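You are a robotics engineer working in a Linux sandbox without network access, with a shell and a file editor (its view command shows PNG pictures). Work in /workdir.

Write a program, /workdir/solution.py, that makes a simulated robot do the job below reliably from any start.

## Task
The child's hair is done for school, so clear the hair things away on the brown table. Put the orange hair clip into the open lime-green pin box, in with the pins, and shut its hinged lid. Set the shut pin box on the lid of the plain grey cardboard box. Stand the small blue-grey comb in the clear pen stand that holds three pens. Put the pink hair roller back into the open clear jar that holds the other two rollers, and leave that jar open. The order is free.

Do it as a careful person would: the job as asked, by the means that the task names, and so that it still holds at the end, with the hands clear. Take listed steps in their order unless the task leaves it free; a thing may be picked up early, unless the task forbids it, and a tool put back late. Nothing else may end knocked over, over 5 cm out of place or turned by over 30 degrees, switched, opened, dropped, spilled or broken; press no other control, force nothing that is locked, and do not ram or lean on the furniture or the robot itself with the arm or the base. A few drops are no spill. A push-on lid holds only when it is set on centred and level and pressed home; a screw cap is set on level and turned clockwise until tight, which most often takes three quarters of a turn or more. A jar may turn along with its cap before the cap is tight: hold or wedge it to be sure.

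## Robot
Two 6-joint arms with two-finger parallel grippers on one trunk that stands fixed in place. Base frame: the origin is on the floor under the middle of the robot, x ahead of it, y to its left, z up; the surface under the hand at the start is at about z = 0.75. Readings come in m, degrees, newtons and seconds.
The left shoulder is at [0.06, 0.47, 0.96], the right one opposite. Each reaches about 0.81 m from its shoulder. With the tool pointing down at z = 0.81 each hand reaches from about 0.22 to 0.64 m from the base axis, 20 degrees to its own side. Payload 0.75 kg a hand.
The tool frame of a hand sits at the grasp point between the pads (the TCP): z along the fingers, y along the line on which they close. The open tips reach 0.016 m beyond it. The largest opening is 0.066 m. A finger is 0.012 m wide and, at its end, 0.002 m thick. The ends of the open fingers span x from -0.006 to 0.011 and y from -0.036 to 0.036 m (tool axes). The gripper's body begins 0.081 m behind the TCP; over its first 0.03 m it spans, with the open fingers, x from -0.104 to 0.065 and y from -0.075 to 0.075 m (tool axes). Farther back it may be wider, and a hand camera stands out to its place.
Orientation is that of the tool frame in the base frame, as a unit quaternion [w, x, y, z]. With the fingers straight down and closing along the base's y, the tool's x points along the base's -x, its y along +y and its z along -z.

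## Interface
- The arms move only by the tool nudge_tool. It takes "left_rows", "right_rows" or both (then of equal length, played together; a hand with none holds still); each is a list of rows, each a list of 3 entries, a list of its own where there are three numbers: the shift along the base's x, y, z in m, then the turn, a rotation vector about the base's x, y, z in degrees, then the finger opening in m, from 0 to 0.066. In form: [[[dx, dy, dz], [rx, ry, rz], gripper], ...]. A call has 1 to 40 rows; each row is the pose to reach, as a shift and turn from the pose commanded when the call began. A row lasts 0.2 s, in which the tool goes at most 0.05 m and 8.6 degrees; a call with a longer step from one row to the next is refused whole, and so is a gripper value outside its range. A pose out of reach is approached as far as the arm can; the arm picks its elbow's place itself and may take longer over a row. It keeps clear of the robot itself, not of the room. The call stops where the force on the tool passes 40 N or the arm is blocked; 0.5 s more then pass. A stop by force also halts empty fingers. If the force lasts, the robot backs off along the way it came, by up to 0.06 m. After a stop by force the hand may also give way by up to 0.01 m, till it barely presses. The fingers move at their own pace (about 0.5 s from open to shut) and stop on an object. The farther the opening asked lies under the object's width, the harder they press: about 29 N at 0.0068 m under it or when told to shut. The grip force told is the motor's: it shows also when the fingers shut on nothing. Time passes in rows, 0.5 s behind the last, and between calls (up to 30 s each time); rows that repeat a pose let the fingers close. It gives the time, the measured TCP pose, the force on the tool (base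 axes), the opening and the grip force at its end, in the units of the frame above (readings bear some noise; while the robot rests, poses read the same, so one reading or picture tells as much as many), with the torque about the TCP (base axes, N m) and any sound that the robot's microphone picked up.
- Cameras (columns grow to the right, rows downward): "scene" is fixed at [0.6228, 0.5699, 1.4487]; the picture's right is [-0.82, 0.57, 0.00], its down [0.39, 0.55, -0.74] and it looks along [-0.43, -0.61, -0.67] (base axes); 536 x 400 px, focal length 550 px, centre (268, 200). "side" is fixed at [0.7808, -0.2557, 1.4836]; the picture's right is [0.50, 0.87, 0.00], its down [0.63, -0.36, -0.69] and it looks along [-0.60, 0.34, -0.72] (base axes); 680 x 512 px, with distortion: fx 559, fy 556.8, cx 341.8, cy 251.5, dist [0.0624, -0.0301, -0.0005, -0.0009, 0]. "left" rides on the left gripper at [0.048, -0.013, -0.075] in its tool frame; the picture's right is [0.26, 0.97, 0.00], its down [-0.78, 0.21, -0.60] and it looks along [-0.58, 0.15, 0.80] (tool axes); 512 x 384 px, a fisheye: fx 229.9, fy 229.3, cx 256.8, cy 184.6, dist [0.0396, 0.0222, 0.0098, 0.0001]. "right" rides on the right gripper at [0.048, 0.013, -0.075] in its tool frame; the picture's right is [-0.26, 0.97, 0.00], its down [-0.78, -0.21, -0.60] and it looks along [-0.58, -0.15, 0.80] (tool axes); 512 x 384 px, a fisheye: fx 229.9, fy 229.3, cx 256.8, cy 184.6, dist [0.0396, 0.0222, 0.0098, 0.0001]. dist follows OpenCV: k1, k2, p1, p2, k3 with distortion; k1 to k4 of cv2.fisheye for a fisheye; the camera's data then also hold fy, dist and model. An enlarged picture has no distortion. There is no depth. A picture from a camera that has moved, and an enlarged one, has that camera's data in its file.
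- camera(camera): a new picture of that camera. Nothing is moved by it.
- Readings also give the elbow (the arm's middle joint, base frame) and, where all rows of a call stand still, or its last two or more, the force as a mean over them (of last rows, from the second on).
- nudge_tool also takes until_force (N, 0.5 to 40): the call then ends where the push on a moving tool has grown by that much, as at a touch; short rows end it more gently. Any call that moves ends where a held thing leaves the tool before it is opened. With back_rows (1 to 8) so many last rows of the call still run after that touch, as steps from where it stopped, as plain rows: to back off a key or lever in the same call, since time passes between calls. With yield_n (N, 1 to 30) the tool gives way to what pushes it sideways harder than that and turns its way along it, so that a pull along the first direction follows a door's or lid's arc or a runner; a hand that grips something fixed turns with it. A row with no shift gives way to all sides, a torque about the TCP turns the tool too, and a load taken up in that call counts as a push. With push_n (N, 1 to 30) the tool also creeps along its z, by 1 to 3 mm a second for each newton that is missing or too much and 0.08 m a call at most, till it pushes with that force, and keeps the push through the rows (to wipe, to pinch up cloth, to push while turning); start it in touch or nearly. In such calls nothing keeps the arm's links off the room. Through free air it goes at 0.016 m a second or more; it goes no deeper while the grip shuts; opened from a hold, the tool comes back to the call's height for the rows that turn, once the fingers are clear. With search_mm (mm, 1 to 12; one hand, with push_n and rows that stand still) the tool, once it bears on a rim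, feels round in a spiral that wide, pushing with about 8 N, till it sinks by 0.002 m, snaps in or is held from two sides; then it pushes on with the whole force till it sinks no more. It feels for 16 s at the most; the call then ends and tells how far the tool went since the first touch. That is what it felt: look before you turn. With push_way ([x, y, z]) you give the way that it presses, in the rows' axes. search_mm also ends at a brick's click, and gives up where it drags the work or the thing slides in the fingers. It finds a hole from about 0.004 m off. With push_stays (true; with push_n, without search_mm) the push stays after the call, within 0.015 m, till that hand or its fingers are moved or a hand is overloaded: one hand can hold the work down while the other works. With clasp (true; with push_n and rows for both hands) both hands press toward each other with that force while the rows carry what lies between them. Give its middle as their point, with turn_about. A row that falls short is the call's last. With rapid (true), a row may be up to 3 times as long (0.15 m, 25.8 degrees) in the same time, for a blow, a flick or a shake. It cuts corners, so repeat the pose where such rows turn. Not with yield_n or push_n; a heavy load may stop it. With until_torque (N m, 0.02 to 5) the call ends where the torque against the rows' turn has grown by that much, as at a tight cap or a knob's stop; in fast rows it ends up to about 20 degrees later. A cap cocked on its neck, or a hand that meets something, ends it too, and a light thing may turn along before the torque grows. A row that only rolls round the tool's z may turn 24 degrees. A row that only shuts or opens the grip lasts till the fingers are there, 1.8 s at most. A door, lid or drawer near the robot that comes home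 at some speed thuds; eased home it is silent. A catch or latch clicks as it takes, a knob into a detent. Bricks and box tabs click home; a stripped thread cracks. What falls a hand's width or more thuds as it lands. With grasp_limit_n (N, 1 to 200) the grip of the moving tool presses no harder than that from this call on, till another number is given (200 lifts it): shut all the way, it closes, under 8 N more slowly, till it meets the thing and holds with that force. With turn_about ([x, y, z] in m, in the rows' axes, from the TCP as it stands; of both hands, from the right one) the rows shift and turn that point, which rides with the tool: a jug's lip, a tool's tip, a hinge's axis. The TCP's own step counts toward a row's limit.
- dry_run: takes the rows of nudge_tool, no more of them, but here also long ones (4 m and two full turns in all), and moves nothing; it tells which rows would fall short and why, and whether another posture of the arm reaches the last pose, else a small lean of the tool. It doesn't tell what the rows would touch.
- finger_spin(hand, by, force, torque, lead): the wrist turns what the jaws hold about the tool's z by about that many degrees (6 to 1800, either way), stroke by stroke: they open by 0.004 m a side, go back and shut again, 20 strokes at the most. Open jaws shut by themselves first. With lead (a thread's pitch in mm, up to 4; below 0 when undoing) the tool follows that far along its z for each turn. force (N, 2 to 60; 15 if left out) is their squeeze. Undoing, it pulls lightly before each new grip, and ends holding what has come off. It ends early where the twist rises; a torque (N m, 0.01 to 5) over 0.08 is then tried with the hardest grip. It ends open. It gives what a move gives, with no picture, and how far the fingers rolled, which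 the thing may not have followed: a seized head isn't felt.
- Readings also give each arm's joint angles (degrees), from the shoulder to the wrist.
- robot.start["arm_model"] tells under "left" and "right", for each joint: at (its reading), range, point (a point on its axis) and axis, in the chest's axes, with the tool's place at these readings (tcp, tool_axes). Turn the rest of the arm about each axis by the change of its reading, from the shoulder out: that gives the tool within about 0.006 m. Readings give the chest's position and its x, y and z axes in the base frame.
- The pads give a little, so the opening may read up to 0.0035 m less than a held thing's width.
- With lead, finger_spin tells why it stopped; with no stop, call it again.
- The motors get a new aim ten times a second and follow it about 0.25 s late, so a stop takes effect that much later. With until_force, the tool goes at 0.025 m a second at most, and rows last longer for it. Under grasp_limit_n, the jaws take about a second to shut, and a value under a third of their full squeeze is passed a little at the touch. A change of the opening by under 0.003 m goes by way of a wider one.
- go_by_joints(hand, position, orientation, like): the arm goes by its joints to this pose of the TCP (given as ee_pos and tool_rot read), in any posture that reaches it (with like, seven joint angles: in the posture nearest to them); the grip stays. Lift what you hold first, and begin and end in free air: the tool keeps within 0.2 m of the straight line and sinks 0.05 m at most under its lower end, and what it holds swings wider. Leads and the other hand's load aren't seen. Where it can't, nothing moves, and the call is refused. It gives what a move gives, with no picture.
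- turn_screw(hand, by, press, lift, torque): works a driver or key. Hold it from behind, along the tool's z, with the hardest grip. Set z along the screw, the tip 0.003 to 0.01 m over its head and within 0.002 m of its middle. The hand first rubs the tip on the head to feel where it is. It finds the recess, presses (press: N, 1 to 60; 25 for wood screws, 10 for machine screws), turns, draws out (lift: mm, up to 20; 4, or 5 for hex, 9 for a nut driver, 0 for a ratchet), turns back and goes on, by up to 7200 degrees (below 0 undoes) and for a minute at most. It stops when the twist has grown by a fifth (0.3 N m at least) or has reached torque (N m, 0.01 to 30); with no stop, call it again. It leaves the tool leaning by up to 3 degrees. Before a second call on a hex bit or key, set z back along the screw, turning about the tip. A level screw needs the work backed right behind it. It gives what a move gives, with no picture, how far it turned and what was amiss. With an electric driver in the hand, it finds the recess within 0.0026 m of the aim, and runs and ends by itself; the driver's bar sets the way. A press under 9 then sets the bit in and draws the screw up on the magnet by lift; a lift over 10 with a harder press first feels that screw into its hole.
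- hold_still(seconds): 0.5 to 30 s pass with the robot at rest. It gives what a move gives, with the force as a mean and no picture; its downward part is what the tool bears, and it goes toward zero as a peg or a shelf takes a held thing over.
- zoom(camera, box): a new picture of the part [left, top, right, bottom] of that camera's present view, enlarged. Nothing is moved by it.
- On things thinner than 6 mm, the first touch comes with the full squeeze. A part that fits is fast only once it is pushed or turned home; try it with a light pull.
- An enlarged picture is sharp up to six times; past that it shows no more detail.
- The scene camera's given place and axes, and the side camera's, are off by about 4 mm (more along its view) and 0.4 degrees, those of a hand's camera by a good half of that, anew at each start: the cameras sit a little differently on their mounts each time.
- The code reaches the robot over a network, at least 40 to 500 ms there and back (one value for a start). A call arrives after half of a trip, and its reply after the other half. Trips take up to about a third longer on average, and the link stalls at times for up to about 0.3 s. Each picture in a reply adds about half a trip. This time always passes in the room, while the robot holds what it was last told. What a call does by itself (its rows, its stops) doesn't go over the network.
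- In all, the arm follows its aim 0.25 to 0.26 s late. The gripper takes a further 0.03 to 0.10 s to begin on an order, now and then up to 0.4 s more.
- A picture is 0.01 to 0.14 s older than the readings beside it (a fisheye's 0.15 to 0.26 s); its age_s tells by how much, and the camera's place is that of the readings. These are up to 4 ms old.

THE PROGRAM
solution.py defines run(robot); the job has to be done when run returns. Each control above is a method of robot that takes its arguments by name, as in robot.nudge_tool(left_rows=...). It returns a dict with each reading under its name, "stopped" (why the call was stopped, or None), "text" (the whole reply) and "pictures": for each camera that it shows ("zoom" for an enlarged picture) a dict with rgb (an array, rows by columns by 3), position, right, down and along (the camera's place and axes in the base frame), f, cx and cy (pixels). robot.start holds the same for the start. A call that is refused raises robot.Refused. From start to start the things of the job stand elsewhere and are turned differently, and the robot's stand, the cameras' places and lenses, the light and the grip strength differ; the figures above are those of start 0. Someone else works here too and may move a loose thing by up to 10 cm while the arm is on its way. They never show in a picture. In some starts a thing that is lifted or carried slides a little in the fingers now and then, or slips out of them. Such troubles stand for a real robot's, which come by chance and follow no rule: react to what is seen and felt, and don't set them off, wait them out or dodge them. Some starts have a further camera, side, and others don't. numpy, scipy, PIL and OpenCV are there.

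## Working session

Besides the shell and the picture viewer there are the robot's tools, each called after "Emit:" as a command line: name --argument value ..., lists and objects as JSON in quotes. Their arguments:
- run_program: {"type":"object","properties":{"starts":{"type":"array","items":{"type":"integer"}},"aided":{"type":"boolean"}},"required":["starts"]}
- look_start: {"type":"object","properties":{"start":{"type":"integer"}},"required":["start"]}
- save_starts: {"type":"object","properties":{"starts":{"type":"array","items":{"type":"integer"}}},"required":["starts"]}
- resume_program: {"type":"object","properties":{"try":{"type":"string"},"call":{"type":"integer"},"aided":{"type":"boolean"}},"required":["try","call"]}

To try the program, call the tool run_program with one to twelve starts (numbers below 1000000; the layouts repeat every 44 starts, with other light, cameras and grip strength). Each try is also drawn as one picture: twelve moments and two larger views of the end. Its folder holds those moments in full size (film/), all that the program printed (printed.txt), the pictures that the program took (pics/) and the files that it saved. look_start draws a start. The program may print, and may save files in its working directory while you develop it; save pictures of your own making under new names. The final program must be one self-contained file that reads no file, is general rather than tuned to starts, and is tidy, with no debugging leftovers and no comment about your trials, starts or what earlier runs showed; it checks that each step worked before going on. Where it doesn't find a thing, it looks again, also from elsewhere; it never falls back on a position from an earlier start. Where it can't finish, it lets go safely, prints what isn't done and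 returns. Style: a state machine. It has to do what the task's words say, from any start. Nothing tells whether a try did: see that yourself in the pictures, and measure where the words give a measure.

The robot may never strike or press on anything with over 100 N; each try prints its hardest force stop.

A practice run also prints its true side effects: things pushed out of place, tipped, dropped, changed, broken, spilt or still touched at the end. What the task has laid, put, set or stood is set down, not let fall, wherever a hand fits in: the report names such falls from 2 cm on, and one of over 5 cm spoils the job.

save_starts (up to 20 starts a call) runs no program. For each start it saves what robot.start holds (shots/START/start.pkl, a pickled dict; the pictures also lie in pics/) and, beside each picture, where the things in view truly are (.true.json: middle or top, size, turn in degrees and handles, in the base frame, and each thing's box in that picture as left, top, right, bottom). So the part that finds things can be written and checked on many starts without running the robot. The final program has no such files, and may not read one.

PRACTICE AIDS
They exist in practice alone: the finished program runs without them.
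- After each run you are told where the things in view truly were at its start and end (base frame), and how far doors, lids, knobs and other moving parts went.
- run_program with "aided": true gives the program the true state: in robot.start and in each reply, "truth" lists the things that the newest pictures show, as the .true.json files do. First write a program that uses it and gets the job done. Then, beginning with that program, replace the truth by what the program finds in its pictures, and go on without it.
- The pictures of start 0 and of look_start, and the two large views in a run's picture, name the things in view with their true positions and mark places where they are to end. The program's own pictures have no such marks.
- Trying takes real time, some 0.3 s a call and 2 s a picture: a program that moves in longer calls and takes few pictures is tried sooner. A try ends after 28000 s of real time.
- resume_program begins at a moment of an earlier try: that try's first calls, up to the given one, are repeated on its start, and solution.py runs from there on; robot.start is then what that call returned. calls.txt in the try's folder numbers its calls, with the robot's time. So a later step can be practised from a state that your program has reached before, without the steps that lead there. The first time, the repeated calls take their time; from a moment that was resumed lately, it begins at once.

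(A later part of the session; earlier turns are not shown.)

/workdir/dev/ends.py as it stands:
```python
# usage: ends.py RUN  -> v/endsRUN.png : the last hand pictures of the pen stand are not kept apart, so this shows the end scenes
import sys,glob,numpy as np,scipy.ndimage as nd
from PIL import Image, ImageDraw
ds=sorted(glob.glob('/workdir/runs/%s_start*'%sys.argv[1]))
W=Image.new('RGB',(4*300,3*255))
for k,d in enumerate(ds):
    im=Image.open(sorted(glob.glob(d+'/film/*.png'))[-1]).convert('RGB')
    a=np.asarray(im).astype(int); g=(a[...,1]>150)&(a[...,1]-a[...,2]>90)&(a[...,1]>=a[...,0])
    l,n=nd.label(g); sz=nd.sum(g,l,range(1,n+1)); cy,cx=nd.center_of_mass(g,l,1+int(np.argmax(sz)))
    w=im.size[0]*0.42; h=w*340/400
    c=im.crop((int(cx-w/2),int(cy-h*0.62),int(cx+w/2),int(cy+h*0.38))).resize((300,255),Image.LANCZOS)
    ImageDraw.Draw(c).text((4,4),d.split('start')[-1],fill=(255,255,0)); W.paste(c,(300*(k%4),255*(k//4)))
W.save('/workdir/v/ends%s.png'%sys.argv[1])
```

Emit:
run_program --starts '[2034,2035,2036,2037,2038,2039,2040,2041,2042,2043]'

```text
start 2034: the program ran to its end; ended at 480 s after 238 calls; force stops 0; side effects: none; picture: runs/082_start2034/film.png
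truly, at the start (base frame, m): orange hair clip middle [0.285, -0.158, 0.751], turned -63.0 degrees; pin box middle [0.434, 0.065, 0.76], turned 85.0 degrees; pin box lid middle [0.394, 0.068, 0.799], turned to 101.1 degrees (shut 0.0, open 115.0); gift box lid middle [0.59, 0.09, 0.811], turned -90.0 degrees; fine comb middle [0.301, 0.25, 0.751], turned -90.0 degrees; pen stand middle [0.47, 0.28, 0.788], turned -90.0 degrees; hair roller middle [0.337, -0.01, 0.78], turned -42.0 degrees; roller jar middle [0.45, 0.15, 0.794], turned -90.0 degrees; pen middle [0.463, 0.253, 0.811], turned -91.0 degrees; pen middle [0.463, 0.286, 0.812], turned -87.0 degrees; pen middle [0.48, 0.292, 0.808], turned -89.0 degrees; orange hair clip jaw middle [0.286, -0.16, 0.758], turned to -0.0 degrees (shut 0.0, open 26.0); hair pin middle [0.42, 0.066, 0.755], turned 90.0 degrees; hair roller middle [0.443, 0.163, 0.784], turned -145.0 degrees; hair pin middle [0.434, 0.065, 0.755], turned 85.0 degrees; hair pin middle [0.448, 0.063, 0.755], turned 80.0 degrees
truly, at the end (base frame, m): orange hair clip middle [0.595, 0.087, 0.819], turned -77.0 degrees; pin box middle [0.59, 0.088, 0.823], turned 106.0 degrees; pin box lid middle [0.591, 0.088, 0.837], turned to -0.0 degrees (shut 0.0, open 115.0); gift box lid middle [0.59, 0.09, 0.811], turned -90.0 degrees; fine comb middle [0.455, 0.274, 0.801], turned 90.0 degrees; pen stand middle [0.471, 0.28, 0.788], turned -90.0 degrees; hair roller middle [0.444, 0.139, 0.784], turned -40.0 degrees; roller jar middle [0.451, 0.15, 0.794], turned -89.0 degrees; pen middle [0.465, 0.285, 0.813], turned -85.0 degrees; pen middle [0.481, 0.292, 0.808], turned -89.0 degrees; pen middle [0.464, 0.253, 0.811], turned -91.0 degrees;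 folded notice middle [0.574, 0.493, 0.765], its own corners [[0.49, 0.458, 0.75], [0.51, 0.442, 0.807], [0.611, 0.566, 0.807], [0.591, 0.583, 0.75]], 53% lying open; hair roller middle [0.443, 0.163, 0.784], turned -144.0 degrees; hair piece middle [0.56, -0.275, 0.753], its own corners [[0.541, -0.135, 0.753], [0.521, -0.375, 0.753], [0.593, -0.415, 0.753], [0.579, -0.135, 0.753]], 100% lying open; charging plug middle [0.574, 0.295, 0.753], turned 141.0 degrees; hair roller middle [0.466, 0.15, 0.784], turned -144.0 degrees
truly, parts that move: pin box lid turns from 0 (shut) to 115 (open) degrees: 101.1 at the start, 0 to 101.1 on the way, -0 at the end; orange hair clip jaw turns from 0 (shut) to 26 (open) degrees: -0 at the start, -0 to -0 on the way, -0 at the end; section clip jaw turns from 0 (shut) to 26 (open) degrees: -0 at the start, -0 to -0 on the way, -0 at the end

start 2035: the program ran to its end; ended at 548 s after 281 calls; force stops 0; side effects: none; picture: runs/082_start2035/film.png
truly, at the start (base frame, m): orange hair clip middle [0.504, -0.155, 0.751], turned -166.0 degrees; pin box middle [0.545, -0.055, 0.76], turned -164.0 degrees; pin box lid middle [0.555, -0.093, 0.799], turned to 101.1 degrees (shut 0.0, open 115.0); gift box lid middle [0.601, 0.092, 0.811], turned -45.0 degrees; fine comb middle [0.284, 0.001, 0.751], turned -45.0 degrees; pen stand middle [0.382, 0.142, 0.788], turned -45.0 degrees; hair roller middle [0.446, -0.102, 0.78], turned -178.0 degrees; roller jar middle [0.46, 0.036, 0.794], turned -45.0 degrees; pen middle [0.373, 0.141, 0.812], turned -42.0 degrees; pen middle [0.396, 0.118, 0.811], turned -46.0 degrees; pen middle [0.381, 0.157, 0.808], turned -44.0 degrees; orange hair clip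 jaw middle [0.501, -0.156, 0.758], turned to -0.0 degrees (shut 0.0, open 26.0); hair roller middle [0.445, 0.04, 0.784], turned -99.0 degrees; hair roller middle [0.471, 0.046, 0.784], turned -99.0 degrees; hair pin middle [0.548, -0.067, 0.755], turned -159.0 degrees; hair pin middle [0.544, -0.054, 0.755], turned -164.0 degrees
truly, at the end (base frame, m): orange hair clip middle [0.6, 0.092, 0.82], turned 117.0 degrees; pin box middle [0.602, 0.091, 0.823], turned 150.0 degrees; pin box lid middle [0.602, 0.091, 0.837], turned to -0.0 degrees (shut 0.0, open 115.0); gift box lid middle [0.601, 0.092, 0.811], turned -45.0 degrees; fine comb middle [0.375, 0.127, 0.801], turned -45.0 degrees; pen stand middle [0.382, 0.142, 0.788], turned -45.0 degrees; hair roller middle [0.466, 0.022, 0.784], turned -177.0 degrees; roller jar middle [0.462, 0.036, 0.794], turned -44.0 degrees; folded notice middle [0.304, 0.366, 0.765], its own corners [[0.27, 0.282, 0.75], [0.295, 0.284, 0.807], [0.279, 0.443, 0.807], [0.253, 0.441, 0.75]], 53% lying open; phone middle [0.419, 0.352, 0.754], turned -174.0 degrees; pen middle [0.381, 0.157, 0.808], turned -44.0 degrees; charging plug middle [0.444, 0.225, 0.753], turned -174.0 degrees; pen middle [0.373, 0.142, 0.813], turned -41.0 degrees; pen middle [0.396, 0.118, 0.812], turned -48.0 degrees; right wardrobe door middle [-0.001, 0.811, 1.019], turned to 0.0 degrees (shut 0.0, open 88.0)
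truly, parts that move: pin box lid turns from 0 (shut) to 115 (open) degrees: 101.1 at the start, -0 to 101.1 on the way, -0 at the end; orange hair clip jaw turns from 0 (shut) to 26 (open) degrees: -0 at the start, -0 to -0 on the way, -0 at the end; right wardrobe door turns from 0 (shut) to 88 (open) degrees: 0 at the start, 0 to 0 on the way, 0 at the end; card wallet flap turns from 0 (shut) to 170 (open) degrees: -0 at the start, -0 to -0 on the way, -0 at the end

start 2036: the program ran to its end; ended at 434 s after 197 calls; force stops 0; side effects: none; picture: runs/082_start2036/film.png
truly, at the start (base frame, m): orange hair clip middle [0.375, -0.285, 0.751], turned -152.0 degrees; pin box middle [0.432, -0.003, 0.76], turned 86.0 degrees; pin box lid middle [0.392, 0.0, 0.799], turned to 101.1 degrees (shut 0.0, open 115.0); gift box lid middle [0.54, 0.04, 0.811], turned -90.0 degrees; fine comb middle [0.251, 0.2, 0.751], turned -90.0 degrees; pen stand middle [0.42, 0.23, 0.788], turned -90.0 degrees; hair roller middle [0.292, 0.074, 0.78], turned -41.0 degrees; roller jar middle [0.4, 0.1, 0.794], turned -90.0 degrees; pen middle [0.413, 0.203, 0.811], turned -91.0 degrees; pen middle [0.413, 0.236, 0.812], turned -87.0 degrees; pen middle [0.43, 0.242, 0.808], turned -89.0 degrees; hair roller middle [0.392, 0.114, 0.784], turned -145.0 degrees; hair roller middle [0.415, 0.1, 0.784], turned -145.0 degrees; hair pin middle [0.418, -0.002, 0.755], turned 91.0 degrees; orange hair clip jaw middle [0.373, -0.286, 0.758], turned to -0.0 degrees (shut 0.0, open 26.0); hair pin middle [0.432, -0.003, 0.755], turned 86.0 degrees
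truly, at the end (base frame, m): orange hair clip middle [0.546, 0.041, 0.82], turned 101.0 degrees; pin box middle [0.544, 0.041, 0.823], turned 73.0 degrees; pin box lid middle [0.545, 0.041, 0.837], turned to -0.0 degrees (shut 0.0, open 115.0); gift box lid middle [0.54, 0.04, 0.811], turned -90.0 degrees; fine comb middle [0.405, 0.226, 0.801], turned -86.0 degrees; pen stand middle [0.42, 0.23, 0.788], turned -90.0 degrees; hair roller middle [0.392, 0.091, 0.784], turned -27.0 degrees; roller jar middle [0.399, 0.101, 0.794], turned -90.0 degrees; pen middle [0.414, 0.236, 0.813], turned -84.0 degrees; pen middle [0.43, 0.242, 0.808], turned -89.0 degrees; folded notice middle [0.523, 0.444, 0.765], its own corners [[0.44, 0.408, 0.75], [0.46, 0.392, 0.807], [0.561, 0.516, 0.807], [0.541, 0.533, 0.75]], 53% lying open; pen middle [0.413, 0.203, 0.811], turned -91.0 degrees; hair piece middle [0.51, -0.325, 0.753], its own corners [[0.491, -0.185, 0.753], [0.471, -0.425, 0.753], [0.543, -0.465, 0.753], [0.529, -0.185, 0.753]], 100% lying open; hairbrush middle [0.598, -0.358, 0.77], turned -90.0 degrees; charging plug middle [0.524, 0.245, 0.753], turned 141.0 degrees; phone middle [0.596, 0.353, 0.754], turned 141.0 degrees
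truly, parts that move: pin box lid turns from 0 (shut) to 115 (open) degrees: 101.1 at the start, 0 to 101.1 on the way, -0 at the end; orange hair clip jaw turns from 0 (shut) to 26 (open) degrees: -0 at the start, -0 to 0.1 on the way, -0 at the end; section clip jaw turns from 0 (shut) to 26 (open) degrees: -0 at the start, -0 to -0 on the way, -0 at the end

start 2037: the program ran to its end; ended at 512 s after 231 calls; force stops 0; side effects: none; picture: runs/082_start2037/film.png
truly, at the start (base frame, m): orange hair clip middle [0.472, -0.111, 0.751], turned -41.0 degrees; pin box middle [0.577, -0.02, 0.76], turned -11.0 degrees; pin box lid middle [0.585, 0.019, 0.799], turned to 101.1 degrees (shut 0.0, open 115.0); gift box lid middle [0.601, 0.163, 0.811], turned -45.0 degrees; fine comb middle [0.284, 0.072, 0.751], turned -45.0 degrees; pen stand middle [0.382, 0.212, 0.788], turned -45.0 degrees; hair roller middle [0.399, -0.086, 0.78], turned -3.0 degrees; roller jar middle [0.46, 0.106, 0.794], turned -45.0 degrees; pen middle [0.396, 0.188, 0.811], turned -46.0 degrees; pen middle [0.373, 0.212, 0.812], turned -42.0 degrees; pen middle [0.381, 0.228, 0.808], turned -44.0 degrees; hair roller middle [0.445, 0.11, 0.784], turned -99.0 degrees; hair roller middle [0.471, 0.117, 0.784], turned -99.0 degrees; orange hair clip jaw middle [0.474, -0.113, 0.758], turned to -0.0 degrees (shut 0.0, open 26.0); charging plug middle [0.444, 0.296, 0.753], turned -174.0 degrees; gift box middle [0.601, 0.163, 0.779], turned -45.0 degrees
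truly, at the end (base frame, m): orange hair clip middle [0.602, 0.164, 0.82], turned 46.0 degrees; pin box middle [0.603, 0.161, 0.823], turned 0.0 degrees; pin box lid middle [0.603, 0.16, 0.837], turned to -0.0 degrees (shut 0.0, open 115.0); gift box lid middle [0.601, 0.163, 0.811], turned -45.0 degrees; fine comb middle [0.375, 0.198, 0.801], turned -44.0 degrees; pen stand middle [0.382, 0.212, 0.788], turned -45.0 degrees; hair roller middle [0.464, 0.09, 0.784], turned -2.0 degrees; roller jar middle [0.459, 0.106, 0.794], turned -44.0 degrees; folded notice middle [0.304, 0.436, 0.765], its own corners [[0.27, 0.352, 0.75], [0.295, 0.355, 0.807], [0.279, 0.514, 0.807], [0.253, 0.512, 0.75]], 53% lying open; phone middle [0.419, 0.423, 0.754], turned -174.0 degrees; pen middle [0.381, 0.228, 0.808], turned -44.0 degrees; pen middle [0.373, 0.212, 0.813], turned -41.0 degrees; charging plug middle [0.444, 0.296, 0.753], turned -174.0 degrees; pen middle [0.396, 0.188, 0.811], turned -46.0 degrees; radio tuning knob middle [0.662, 0.443, 0.777], turned to 0.0 degrees (shut 0.0, open 270.0)
truly, parts that move: pin box lid turns from 0 (shut) to 115 (open) degrees: 101.1 at the start, 0 to 101.4 on the way, -0 at the end; orange hair clip jaw turns from 0 (shut) to 26 (open) degrees: -0 at the start, -0 to -0 on the way, -0 at the end; radio tuning knob turns from 0 (shut) to 270 (open) degrees: 0 at the start, 0 to 0 on the way, 0 at the end

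start 2038: the program ran to its end; ended at 374 s after 194 calls; force stops 0; side effects: none; picture: runs/082_start2038/film.png
truly, at the start (base frame, m): orange hair clip middle [0.377, -0.177, 0.751], turned -176.0 degrees; pin box middle [0.378, -0.046, 0.76], turned 43.0 degrees; pin box lid middle [0.351, -0.017, 0.799], turned to 101.1 degrees (shut 0.0, open 115.0); gift box lid middle [0.54, 0.04, 0.811], turned -90.0 degrees; fine comb middle [0.251, 0.2, 0.751], turned -90.0 degrees; pen stand middle [0.42, 0.23, 0.788], turned -90.0 degrees; hair roller middle [0.249, 0.016, 0.78], turned -180.0 degrees; roller jar middle [0.4, 0.1, 0.794], turned -90.0 degrees; orange hair clip jaw middle [0.374, -0.177, 0.758], turned to -0.0 degrees (shut 0.0, open 26.0); hair pin middle [0.388, -0.057, 0.755], turned 38.0 degrees; hair pin middle [0.378, -0.046, 0.755], turned 43.0 degrees; hair pin middle [0.369, -0.036, 0.755], turned 48.0 degrees; pen middle [0.413, 0.203, 0.811], turned -91.0 degrees; hair roller middle [0.392, 0.113, 0.784], turned -145.0 degrees; pen middle [0.413, 0.236, 0.812], turned -87.0 degrees; hair roller middle [0.416, 0.1, 0.784], turned -145.0 degrees
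truly, at the end (base frame, m): orange hair clip middle [0.541, 0.039, 0.82], turned 146.0 degrees; pin box middle [0.542, 0.04, 0.823], turned 14.0 degrees; pin box lid middle [0.542, 0.04, 0.837], turned to -0.0 degrees (shut 0.0, open 115.0); gift box lid middle [0.54, 0.04, 0.811], turned -90.0 degrees; fine comb middle [0.405, 0.224, 0.801], turned -89.0 degrees; pen stand middle [0.42, 0.23, 0.788], turned -90.0 degrees; hair roller middle [0.393, 0.089, 0.784], turned -175.0 degrees; roller jar middle [0.4, 0.099, 0.794], turned -85.0 degrees; pen middle [0.414, 0.236, 0.813], turned -86.0 degrees; pen middle [0.43, 0.242, 0.808], turned -89.0 degrees; folded notice middle [0.524, 0.443, 0.765], its own corners [[0.44, 0.408, 0.75], [0.46, 0.392, 0.807], [0.561, 0.516, 0.807], [0.541, 0.533, 0.75]], 53% lying open; pen middle [0.413, 0.203, 0.812], turned -92.0 degrees; hair piece middle [0.51, -0.325, 0.753], its own corners [[0.491, -0.185, 0.753], [0.471, -0.425, 0.753], [0.543, -0.465, 0.753], [0.529, -0.185, 0.753]], 100% lying open; hairbrush middle [0.598, -0.358, 0.77], turned -90.0 degrees; charging plug middle [0.524, 0.245, 0.753], turned 141.0 degrees; phone middle [0.596, 0.352, 0.754], turned 141.0 degrees
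truly, parts that move: pin box lid turns from 0 (shut) to 115 (open) degrees: 101.1 at the start, 0 to 101.1 on the way, -0 at the end; orange hair clip jaw turns from 0 (shut) to 26 (open) degrees: -0 at the start, -0 to -0 on the way, -0 at the end; section clip jaw turns from 0 (shut) to 26 (open) degrees: -0 at the start, -0 to -0 on the way, -0 at the end

start 2039: the program ran to its end; ended at 387 s after 191 calls; force stops 0; side effects: none; picture: runs/082_start2039/film.png
truly, at the start (base frame, m): orange hair clip middle [0.451, -0.162, 0.751], turned -97.0 degrees; pin box middle [0.415, -0.081, 0.76], turned 25.0 degrees; pin box lid middle [0.399, -0.045, 0.799], turned to 101.1 degrees (shut 0.0, open 115.0); gift box lid middle [0.54, 0.04, 0.811], turned -90.0 degrees; fine comb middle [0.251, 0.2, 0.751], turned -90.0 degrees; pen stand middle [0.42, 0.23, 0.788], turned -90.0 degrees; hair roller middle [0.312, -0.008, 0.78], turned -148.0 degrees; roller jar middle [0.4, 0.1, 0.794], turned -90.0 degrees; pen middle [0.413, 0.203, 0.811], turned -91.0 degrees; hair roller middle [0.392, 0.114, 0.784], turned -145.0 degrees; pen middle [0.413, 0.236, 0.812], turned -87.0 degrees; hair roller middle [0.415, 0.1, 0.784], turned -145.0 degrees; pen middle [0.43, 0.242, 0.808], turned -89.0 degrees; hair pin middle [0.421, -0.095, 0.755], turned 20.0 degrees; hair pin middle [0.415, -0.082, 0.755], turned 25.0 degrees; hair pin middle [0.41, -0.069, 0.755], turned 30.0 degrees
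truly, at the end (base frame, m): orange hair clip middle [0.543, 0.038, 0.82], turned -31.0 degrees; pin box middle [0.542, 0.041, 0.823], turned 15.0 degrees; pin box lid middle [0.542, 0.041, 0.837], turned to -0.0 degrees (shut 0.0, open 115.0); gift box lid middle [0.54, 0.04, 0.811], turned -90.0 degrees; fine comb middle [0.405, 0.222, 0.804], turned -89.0 degrees; pen stand middle [0.42, 0.23, 0.788], turned -90.0 degrees; hair roller middle [0.394, 0.089, 0.784], turned -178.0 degrees; roller jar middle [0.401, 0.101, 0.794], turned -89.0 degrees; pen middle [0.414, 0.236, 0.813], turned -86.0 degrees; pen middle [0.43, 0.242, 0.808], turned -89.0 degrees; folded notice middle [0.523, 0.444, 0.765], its own corners [[0.44, 0.408, 0.75], [0.46, 0.392, 0.807], [0.561, 0.516, 0.807], [0.541, 0.533, 0.75]], 53% lying open; pen middle [0.414, 0.203, 0.812], turned -91.0 degrees; hair piece middle [0.51, -0.325, 0.753], its own corners [[0.491, -0.185, 0.753], [0.471, -0.425, 0.753], [0.543, -0.465, 0.753], [0.529, -0.185, 0.753]], 100% lying open; hairbrush middle [0.598, -0.358, 0.77], turned -90.0 degrees; charging plug middle [0.524, 0.245, 0.753], turned 141.0 degrees; phone middle [0.596, 0.353, 0.754], turned 141.0 degrees
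truly, parts that move: pin box lid turns from 0 (shut) to 115 (open) degrees: 101.1 at the start, 0 to 101.8 on the way, -0 at the end; orange hair clip jaw turns from 0 (shut) to 26 (open) degrees: -0 at the start, -0 to -0 on the way, -0 at the end; section clip jaw turns from 0 (shut) to 26 (open) degrees: -0 at the start, -0 to -0 on the way, -0 at the end

start 2040: the program ran to its end; ended at 401 s after 193 calls; force stops 0; side effects: none; picture: runs/082_start2040/film.png
truly, at the start (base frame, m): orange hair clip middle [0.43, -0.106, 0.751], turned 165.0 degrees; pin box middle [0.308, -0.132, 0.76], turned 108.0 degrees; pin box lid middle [0.271, -0.145, 0.799], turned to 101.1 degrees (shut 0.0, open 115.0); gift box lid middle [0.54, 0.04, 0.811], turned -90.0 degrees; fine comb middle [0.251, 0.2, 0.751], turned -90.0 degrees; pen stand middle [0.42, 0.23, 0.788], turned -90.0 degrees; hair roller middle [0.226, -0.026, 0.78], turned -167.0 degrees; roller jar middle [0.4, 0.1, 0.794], turned -90.0 degrees; hair roller middle [0.392, 0.113, 0.784], turned -145.0 degrees; pen middle [0.413, 0.203, 0.811], turned -91.0 degrees; hair roller middle [0.416, 0.1, 0.784], turned -145.0 degrees; pen middle [0.413, 0.236, 0.812], turned -87.0 degrees; hair pin middle [0.309, -0.132, 0.755], turned 108.0 degrees; hair pin middle [0.322, -0.128, 0.755], turned 103.0 degrees; hair pin middle [0.296, -0.136, 0.755], turned 113.0 degrees; pen middle [0.43, 0.242, 0.808], turned -89.0 degrees
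truly, at the end (base frame, m): orange hair clip middle [0.541, 0.04, 0.82], turned -151.0 degrees; pin box middle [0.543, 0.041, 0.823], turned 75.0 degrees; pin box lid middle [0.543, 0.041, 0.837], turned to -0.0 degrees (shut 0.0, open 115.0); gift box lid middle [0.54, 0.04, 0.811], turned -90.0 degrees; fine comb middle [0.405, 0.225, 0.801], turned -88.0 degrees; pen stand middle [0.42, 0.23, 0.788], turned -90.0 degrees; hair roller middle [0.392, 0.089, 0.784], turned -137.0 degrees; roller jar middle [0.4, 0.1, 0.794], turned -90.0 degrees; pen middle [0.414, 0.236, 0.813], turned -86.0 degrees; pen middle [0.43, 0.242, 0.808], turned -89.0 degrees; folded notice middle [0.524, 0.443, 0.765], its own corners [[0.44, 0.408, 0.75], [0.46, 0.392, 0.807], [0.561, 0.516, 0.807], [0.541, 0.533, 0.75]], 53% lying open; pen middle [0.413, 0.203, 0.811], turned -91.0 degrees; hair piece middle [0.51, -0.325, 0.753], its own corners [[0.491, -0.185, 0.753], [0.471, -0.425, 0.753], [0.543, -0.465, 0.753], [0.529, -0.185, 0.753]], 100% lying open; hairbrush middle [0.598, -0.358, 0.77], turned -90.0 degrees; charging plug middle [0.524, 0.245, 0.753], turned 141.0 degrees; phone middle [0.596, 0.352, 0.754], turned 141.0 degrees
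truly, parts that move: pin box lid turns from 0 (shut) to 115 (open) degrees: 101.1 at the start, 0 to 101.1 on the way, -0 at the end; orange hair clip jaw turns from 0 (shut) to 26 (open) degrees: -0 at the start, -0 to -0 on the way, -0 at the end; section clip jaw turns from 0 (shut) to 26 (open) degrees: -0 at the start, -0 to -0 on the way, -0 at the end

start 2041: the program ran to its end; ended at 467 s after 236 calls; force stops 0; side effects: none; picture: runs/082_start2041/film.png
truly, at the start (base frame, m): orange hair clip middle [0.442, -0.1, 0.751], turned -122.0 degrees; pin box middle [0.558, 0.03, 0.76], turned -61.0 degrees; pin box lid middle [0.592, 0.049, 0.799], turned to 101.1 degrees (shut 0.0, open 115.0); gift box lid middle [0.566, 0.198, 0.811], turned -45.0 degrees; fine comb middle [0.248, 0.107, 0.751], turned -45.0 degrees; pen stand middle [0.346, 0.247, 0.788], turned -45.0 degrees; hair roller middle [0.489, -0.051, 0.78], turned -106.0 degrees; roller jar middle [0.424, 0.141, 0.794], turned -45.0 degrees; pen middle [0.36, 0.224, 0.811], turned -46.0 degrees; pen middle [0.337, 0.247, 0.812], turned -42.0 degrees; pen middle [0.345, 0.263, 0.808], turned -44.0 degrees; hair roller middle [0.409, 0.146, 0.784], turned -100.0 degrees; hair roller middle [0.435, 0.152, 0.784], turned -100.0 degrees; orange hair clip jaw middle [0.441, -0.102, 0.758], turned to -0.0 degrees (shut 0.0, open 26.0); charging plug middle [0.409, 0.331, 0.753], turned -174.0 degrees; gift box middle [0.566, 0.198, 0.779], turned -45.0 degrees
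truly, at the end (base frame, m): orange hair clip middle [0.563, 0.196, 0.82], turned 1.0 degrees; pin box middle [0.565, 0.197, 0.823], turned -45.0 degrees; pin box lid middle [0.565, 0.197, 0.837], turned to -0.0 degrees (shut 0.0, open 115.0); gift box lid middle [0.566, 0.198, 0.811], turned -45.0 degrees; fine comb middle [0.34, 0.232, 0.801], turned -45.0 degrees; pen stand middle [0.346, 0.247, 0.788], turned -45.0 degrees; hair roller middle [0.428, 0.125, 0.784], turned -123.0 degrees; roller jar middle [0.425, 0.14, 0.794], turned -45.0 degrees; folded notice middle [0.269, 0.472, 0.765], its own corners [[0.234, 0.388, 0.75], [0.26, 0.39, 0.807], [0.244, 0.549, 0.807], [0.218, 0.547, 0.75]], 53% lying open; phone middle [0.384, 0.458, 0.754], turned -174.0 degrees; pen middle [0.345, 0.263, 0.808], turned -44.0 degrees; pen middle [0.338, 0.247, 0.813], turned -41.0 degrees; charging plug middle [0.409, 0.331, 0.753], turned -174.0 degrees; pen middle [0.361, 0.224, 0.812], turned -46.0 degrees; hair roller middle [0.41, 0.145, 0.784], turned -99.0 degrees; radio tuning knob middle [0.627, 0.478, 0.777], turned to 0.0 degrees (shut 0.0, open 270.0)
truly, parts that move: pin box lid turns from 0 (shut) to 115 (open) degrees: 101.1 at the start, -0 to 101.1 on the way, -0 at the end; orange hair clip jaw turns from 0 (shut) to 26 (open) degrees: -0 at the start, -0 to -0 on the way, -0 at the end; radio tuning knob turns from 0 (shut) to 270 (open) degrees: 0 at the start, 0 to 0 on the way, 0 at the end

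start 2042: the program ran to its end; ended at 519 s after 273 calls; force stops 0; side effects: none; picture: runs/082_start2042/film.png
truly, at the start (base frame, m): orange hair clip middle [0.663, -0.113, 0.751], turned 2.0 degrees; pin box middle [0.541, -0.047, 0.76], turned -142.0 degrees; pin box lid middle [0.566, -0.079, 0.799], turned to 101.1 degrees (shut 0.0, open 115.0); gift box lid middle [0.601, 0.092, 0.811], turned -45.0 degrees; fine comb middle [0.284, 0.001, 0.751], turned -45.0 degrees; pen stand middle [0.382, 0.141, 0.788], turned -45.0 degrees; hair roller middle [0.55, -0.146, 0.78], turned 56.0 degrees; roller jar middle [0.46, 0.035, 0.794], turned -45.0 degrees; pen middle [0.373, 0.141, 0.812], turned -42.0 degrees; pen middle [0.396, 0.118, 0.811], turned -46.0 degrees; pen middle [0.381, 0.157, 0.808], turned -44.0 degrees; hair roller middle [0.445, 0.04, 0.784], turned -100.0 degrees; hair roller middle [0.471, 0.046, 0.784], turned -100.0 degrees; hair pin middle [0.541, -0.047, 0.755], turned -142.0 degrees; hair pin middle [0.533, -0.036, 0.755], turned -147.0 degrees; charging plug middle [0.445, 0.225, 0.753], turned -174.0 degrees
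truly, at the end (base frame, m): orange hair clip middle [0.59, 0.094, 0.82], turned 96.0 degrees; pin box middle [0.603, 0.09, 0.823], turned -15.0 degrees; pin box lid middle [0.603, 0.09, 0.837], turned to -0.0 degrees (shut 0.0, open 115.0); gift box lid middle [0.601, 0.092, 0.811], turned -45.0 degrees; fine comb middle [0.375, 0.125, 0.802], turned -45.0 degrees; pen stand middle [0.381, 0.141, 0.788], turned -45.0 degrees; hair roller middle [0.463, 0.025, 0.784], turned 85.0 degrees; roller jar middle [0.46, 0.036, 0.794], turned -45.0 degrees; folded notice middle [0.304, 0.366, 0.765], its own corners [[0.27, 0.282, 0.75], [0.295, 0.284, 0.807], [0.279, 0.443, 0.807], [0.253, 0.441, 0.75]], 53% lying open; phone middle [0.419, 0.352, 0.754], turned -174.0 degrees; pen middle [0.38, 0.156, 0.808], turned -45.0 degrees; charging plug middle [0.445, 0.225, 0.753], turned -174.0 degrees; pen middle [0.373, 0.141, 0.813], turned -41.0 degrees; pen middle [0.396, 0.117, 0.812], turned -47.0 degrees; right wardrobe door middle [-0.001, 0.811, 1.019], turned to 0.0 degrees (shut 0.0, open 88.0)
truly, parts that move: pin box lid turns from 0 (shut) to 115 (open) degrees: 101.1 at the start, -0 to 101.1 on the way, -0 at the end; right wardrobe door turns from 0 (shut) to 88 (open) degrees: 0 at the start, 0 to 0 on the way, 0 at the end; orange hair clip jaw turns from 0 (shut) to 26 (open) degrees: -0 at the start, -0 to -0 on the way, -0 at the end; card wallet flap turns from 0 (shut) to 170 (open) degrees: -0 at the start, -0 to -0 on the way, -0 at the end

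start 2043: the program ran to its end; ended at 537 s after 278 calls; force stops 0; side effects: none; picture: runs/082_start2043/film.png
truly, at the start (base frame, m): orange hair clip middle [0.595, -0.201, 0.751], turned -27.0 degrees; pin box middle [0.646, -0.164, 0.76], turned -18.0 degrees; pin box lid middle [0.657, -0.126, 0.799], turned to 101.1 degrees (shut 0.0, open 115.0); gift box lid middle [0.601, 0.092, 0.811], turned -45.0 degrees; fine comb middle [0.284, 0.001, 0.751], turned -45.0 degrees; pen stand middle [0.382, 0.141, 0.788], turned -45.0 degrees; hair roller middle [0.477, -0.148, 0.78], turned 171.0 degrees; roller jar middle [0.46, 0.035, 0.794], turned -45.0 degrees; pen middle [0.373, 0.141, 0.812], turned -42.0 degrees; pen middle [0.396, 0.118, 0.811], turned -46.0 degrees; pen middle [0.381, 0.157, 0.808], turned -44.0 degrees; hair roller middle [0.445, 0.04, 0.784], turned -100.0 degrees; hair roller middle [0.471, 0.046, 0.784], turned -100.0 degrees; orange hair clip jaw middle [0.598, -0.202, 0.758], turned to -0.0 degrees (shut 0.0, open 26.0); hair pin middle [0.641, -0.178, 0.755], turned -23.0 degrees; charging plug middle [0.445, 0.225, 0.753], turned -174.0 degrees
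truly, at the end (base frame, m): orange hair clip middle [0.602, 0.092, 0.82], turned 42.0 degrees; pin box middle [0.604, 0.09, 0.823], turned -1.0 degrees; pin box lid middle [0.604, 0.089, 0.837], turned to -0.0 degrees (shut 0.0, open 115.0); gift box lid middle [0.601, 0.092, 0.811], turned -45.0 degrees; fine comb middle [0.375, 0.127, 0.801], turned -44.0 degrees; pen stand middle [0.382, 0.141, 0.788], turned -45.0 degrees; hair roller middle [0.465, 0.021, 0.784], turned 171.0 degrees; roller jar middle [0.46, 0.034, 0.794], turned -45.0 degrees; folded notice middle [0.304, 0.366, 0.765], its own corners [[0.27, 0.282, 0.75], [0.295, 0.284, 0.807], [0.279, 0.443, 0.807], [0.253, 0.441, 0.75]], 53% lying open; phone middle [0.419, 0.352, 0.754], turned -174.0 degrees; pen middle [0.381, 0.157, 0.808], turned -44.0 degrees; charging plug middle [0.445, 0.225, 0.753], turned -174.0 degrees; pen middle [0.373, 0.141, 0.813], turned -41.0 degrees; pen middle [0.396, 0.118, 0.812], turned -46.0 degrees; right wardrobe door middle [-0.001, 0.811, 1.019], turned to 0.0 degrees (shut 0.0, open 88.0)
truly, parts that move: pin box lid turns from 0 (shut) to 115 (open) degrees: 101.1 at the start, 0 to 101.4 on the way, -0 at the end; orange hair clip jaw turns from 0 (shut) to 26 (open) degrees: -0 at the start, -0 to -0 on the way, -0 at the end; right wardrobe door turns from 0 (shut) to 88 (open) degrees: 0 at the start, 0 to 0 on the way, 0 at the end; card wallet flap turns from 0 (shut) to 170 (open) degrees: -0 at the start, -0 to -0 on the way, -0 at the end
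```

```bash
cd /workdir; cmp solution.py clean_079.py && echo "solution = clean_079"; for d in runs/0{79,80,81,82}_start*; do cmp -s solution.py $d/solution.py || echo "differs: $d"; [ -s $d/printed.txt ] && echo "$d: $(tr '\n' '|' < $d/printed.txt | cut -c1-330)"; done; ls -d runs/0{79,80,81,82}_start* | wc -l; grep -n -E "open\(.+\)|pickle|truth|import os|print\(|sleep" solution.py; cd dev; for r in 080 081 082; do python3 ends.py $r || echo "no film for $r"; done; ls -la ../v/ends08*.png
```

```text
solution = clean_079
runs/079_start2007: Trouble: the left arm stopped: stopped in row 6 (left hand): the held thing left the tool; the commanded pose is now the measured one|
runs/080_start2014: Trouble: no way is seen to put the clip into the pin box|Trouble: there is no place to set the clip down|Trouble: there is no place to set the clip down|Trouble: there is no place to set the clip down|Trouble: there is no place to set the clip down|
runs/081_start2033: Trouble: the left arm stopped: stopped in row 6 (left hand): the held thing left the tool; the commanded pose is now the measured one|
44
703:    def open(self):
2281:            print(f"Trouble: {trouble}")
2285:            print(f"Not done: {words}")
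-rw-r--r-- 1 agent agent 1257821 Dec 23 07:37 ../v/ends080.png
-rw-r--r-- 1 agent agent 1103131 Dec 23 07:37 ../v/ends081.png
-rw-r--r-- 1 agent agent 1087597 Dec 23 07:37 ../v/ends082.png
```

View /workdir/v/ends082.png

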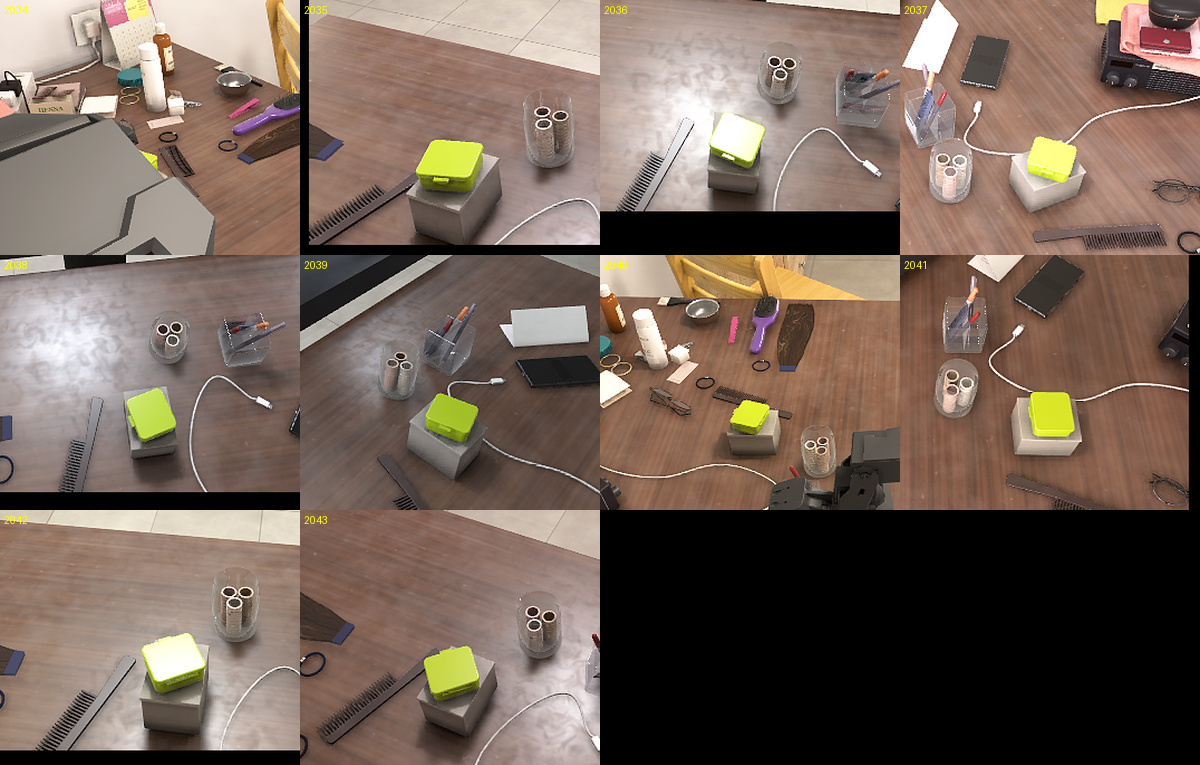

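View /workdir/v/ends081.png

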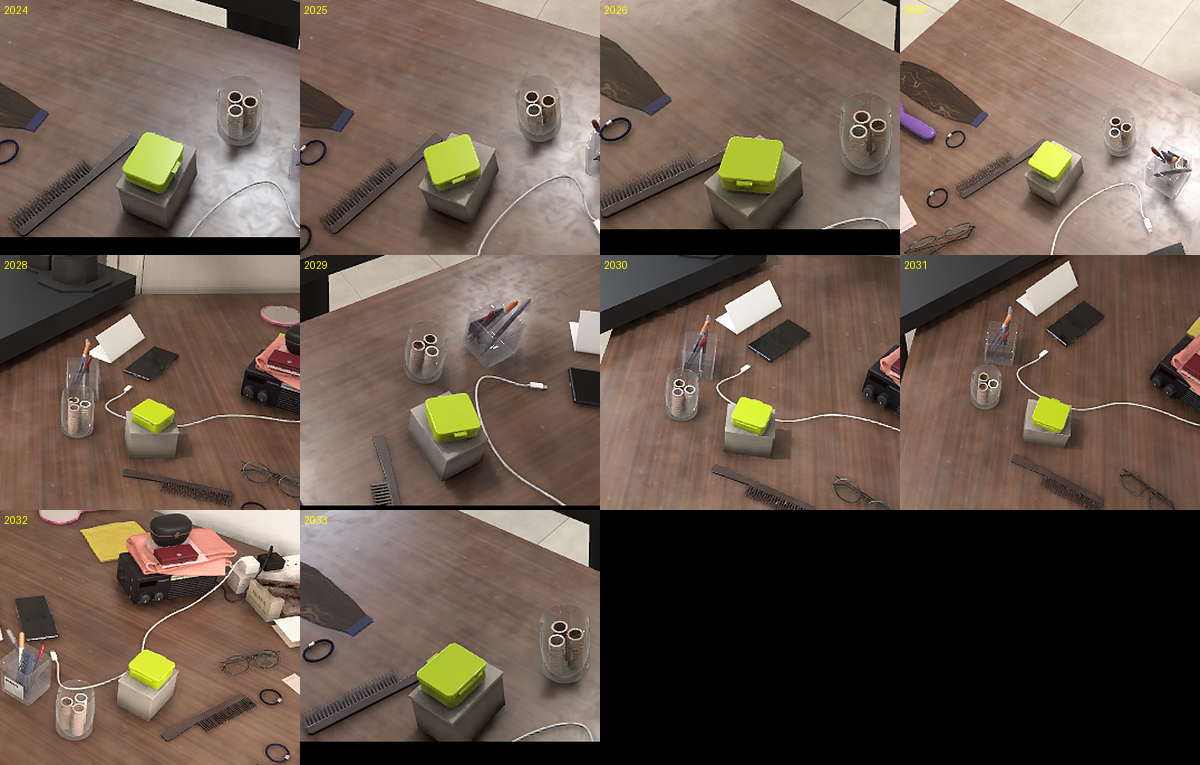

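View /workdir/v/ends080.png

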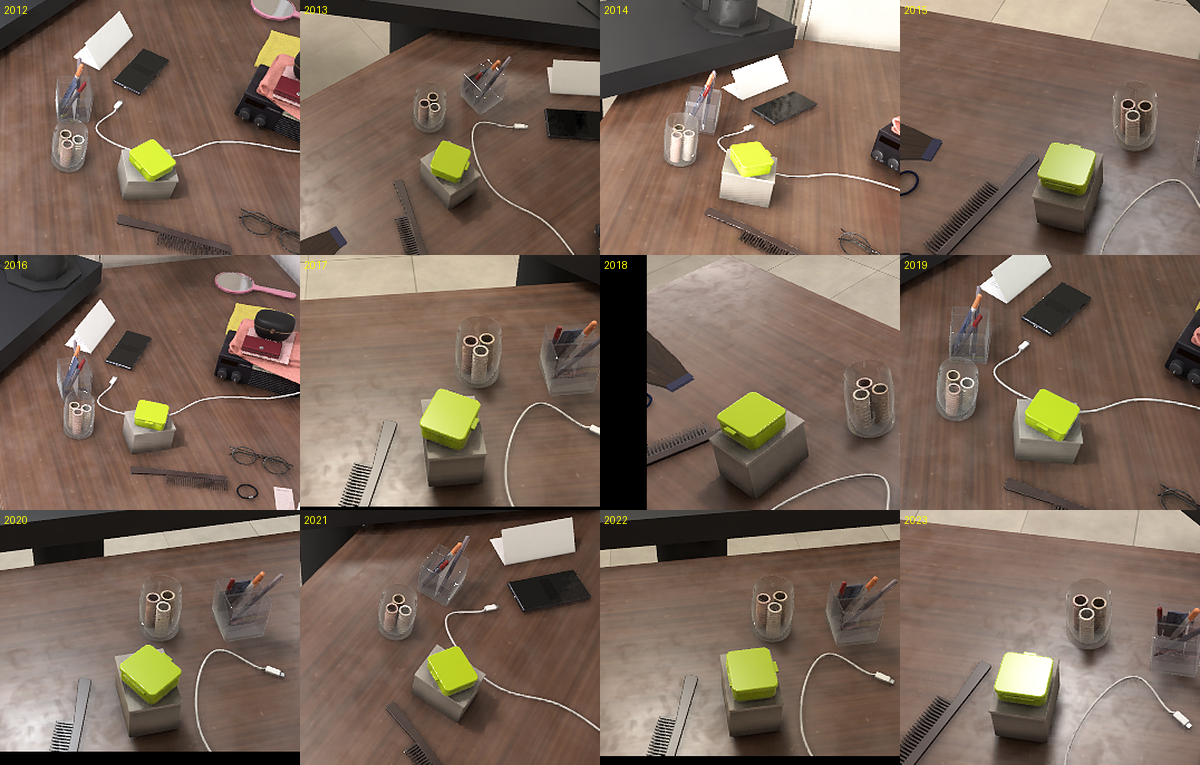

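View /workdir/runs/081_start2033/film.png

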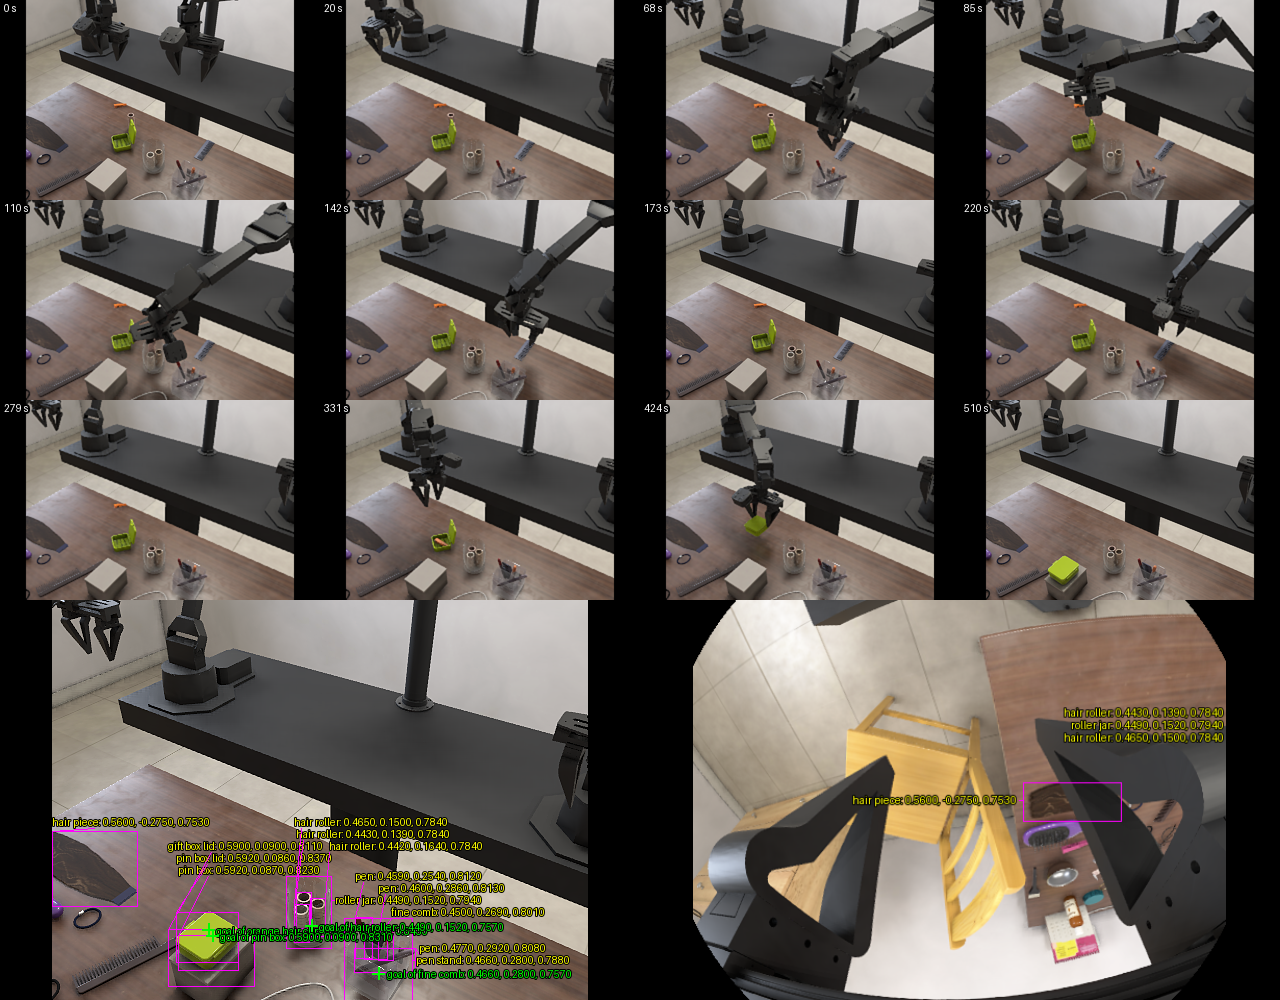

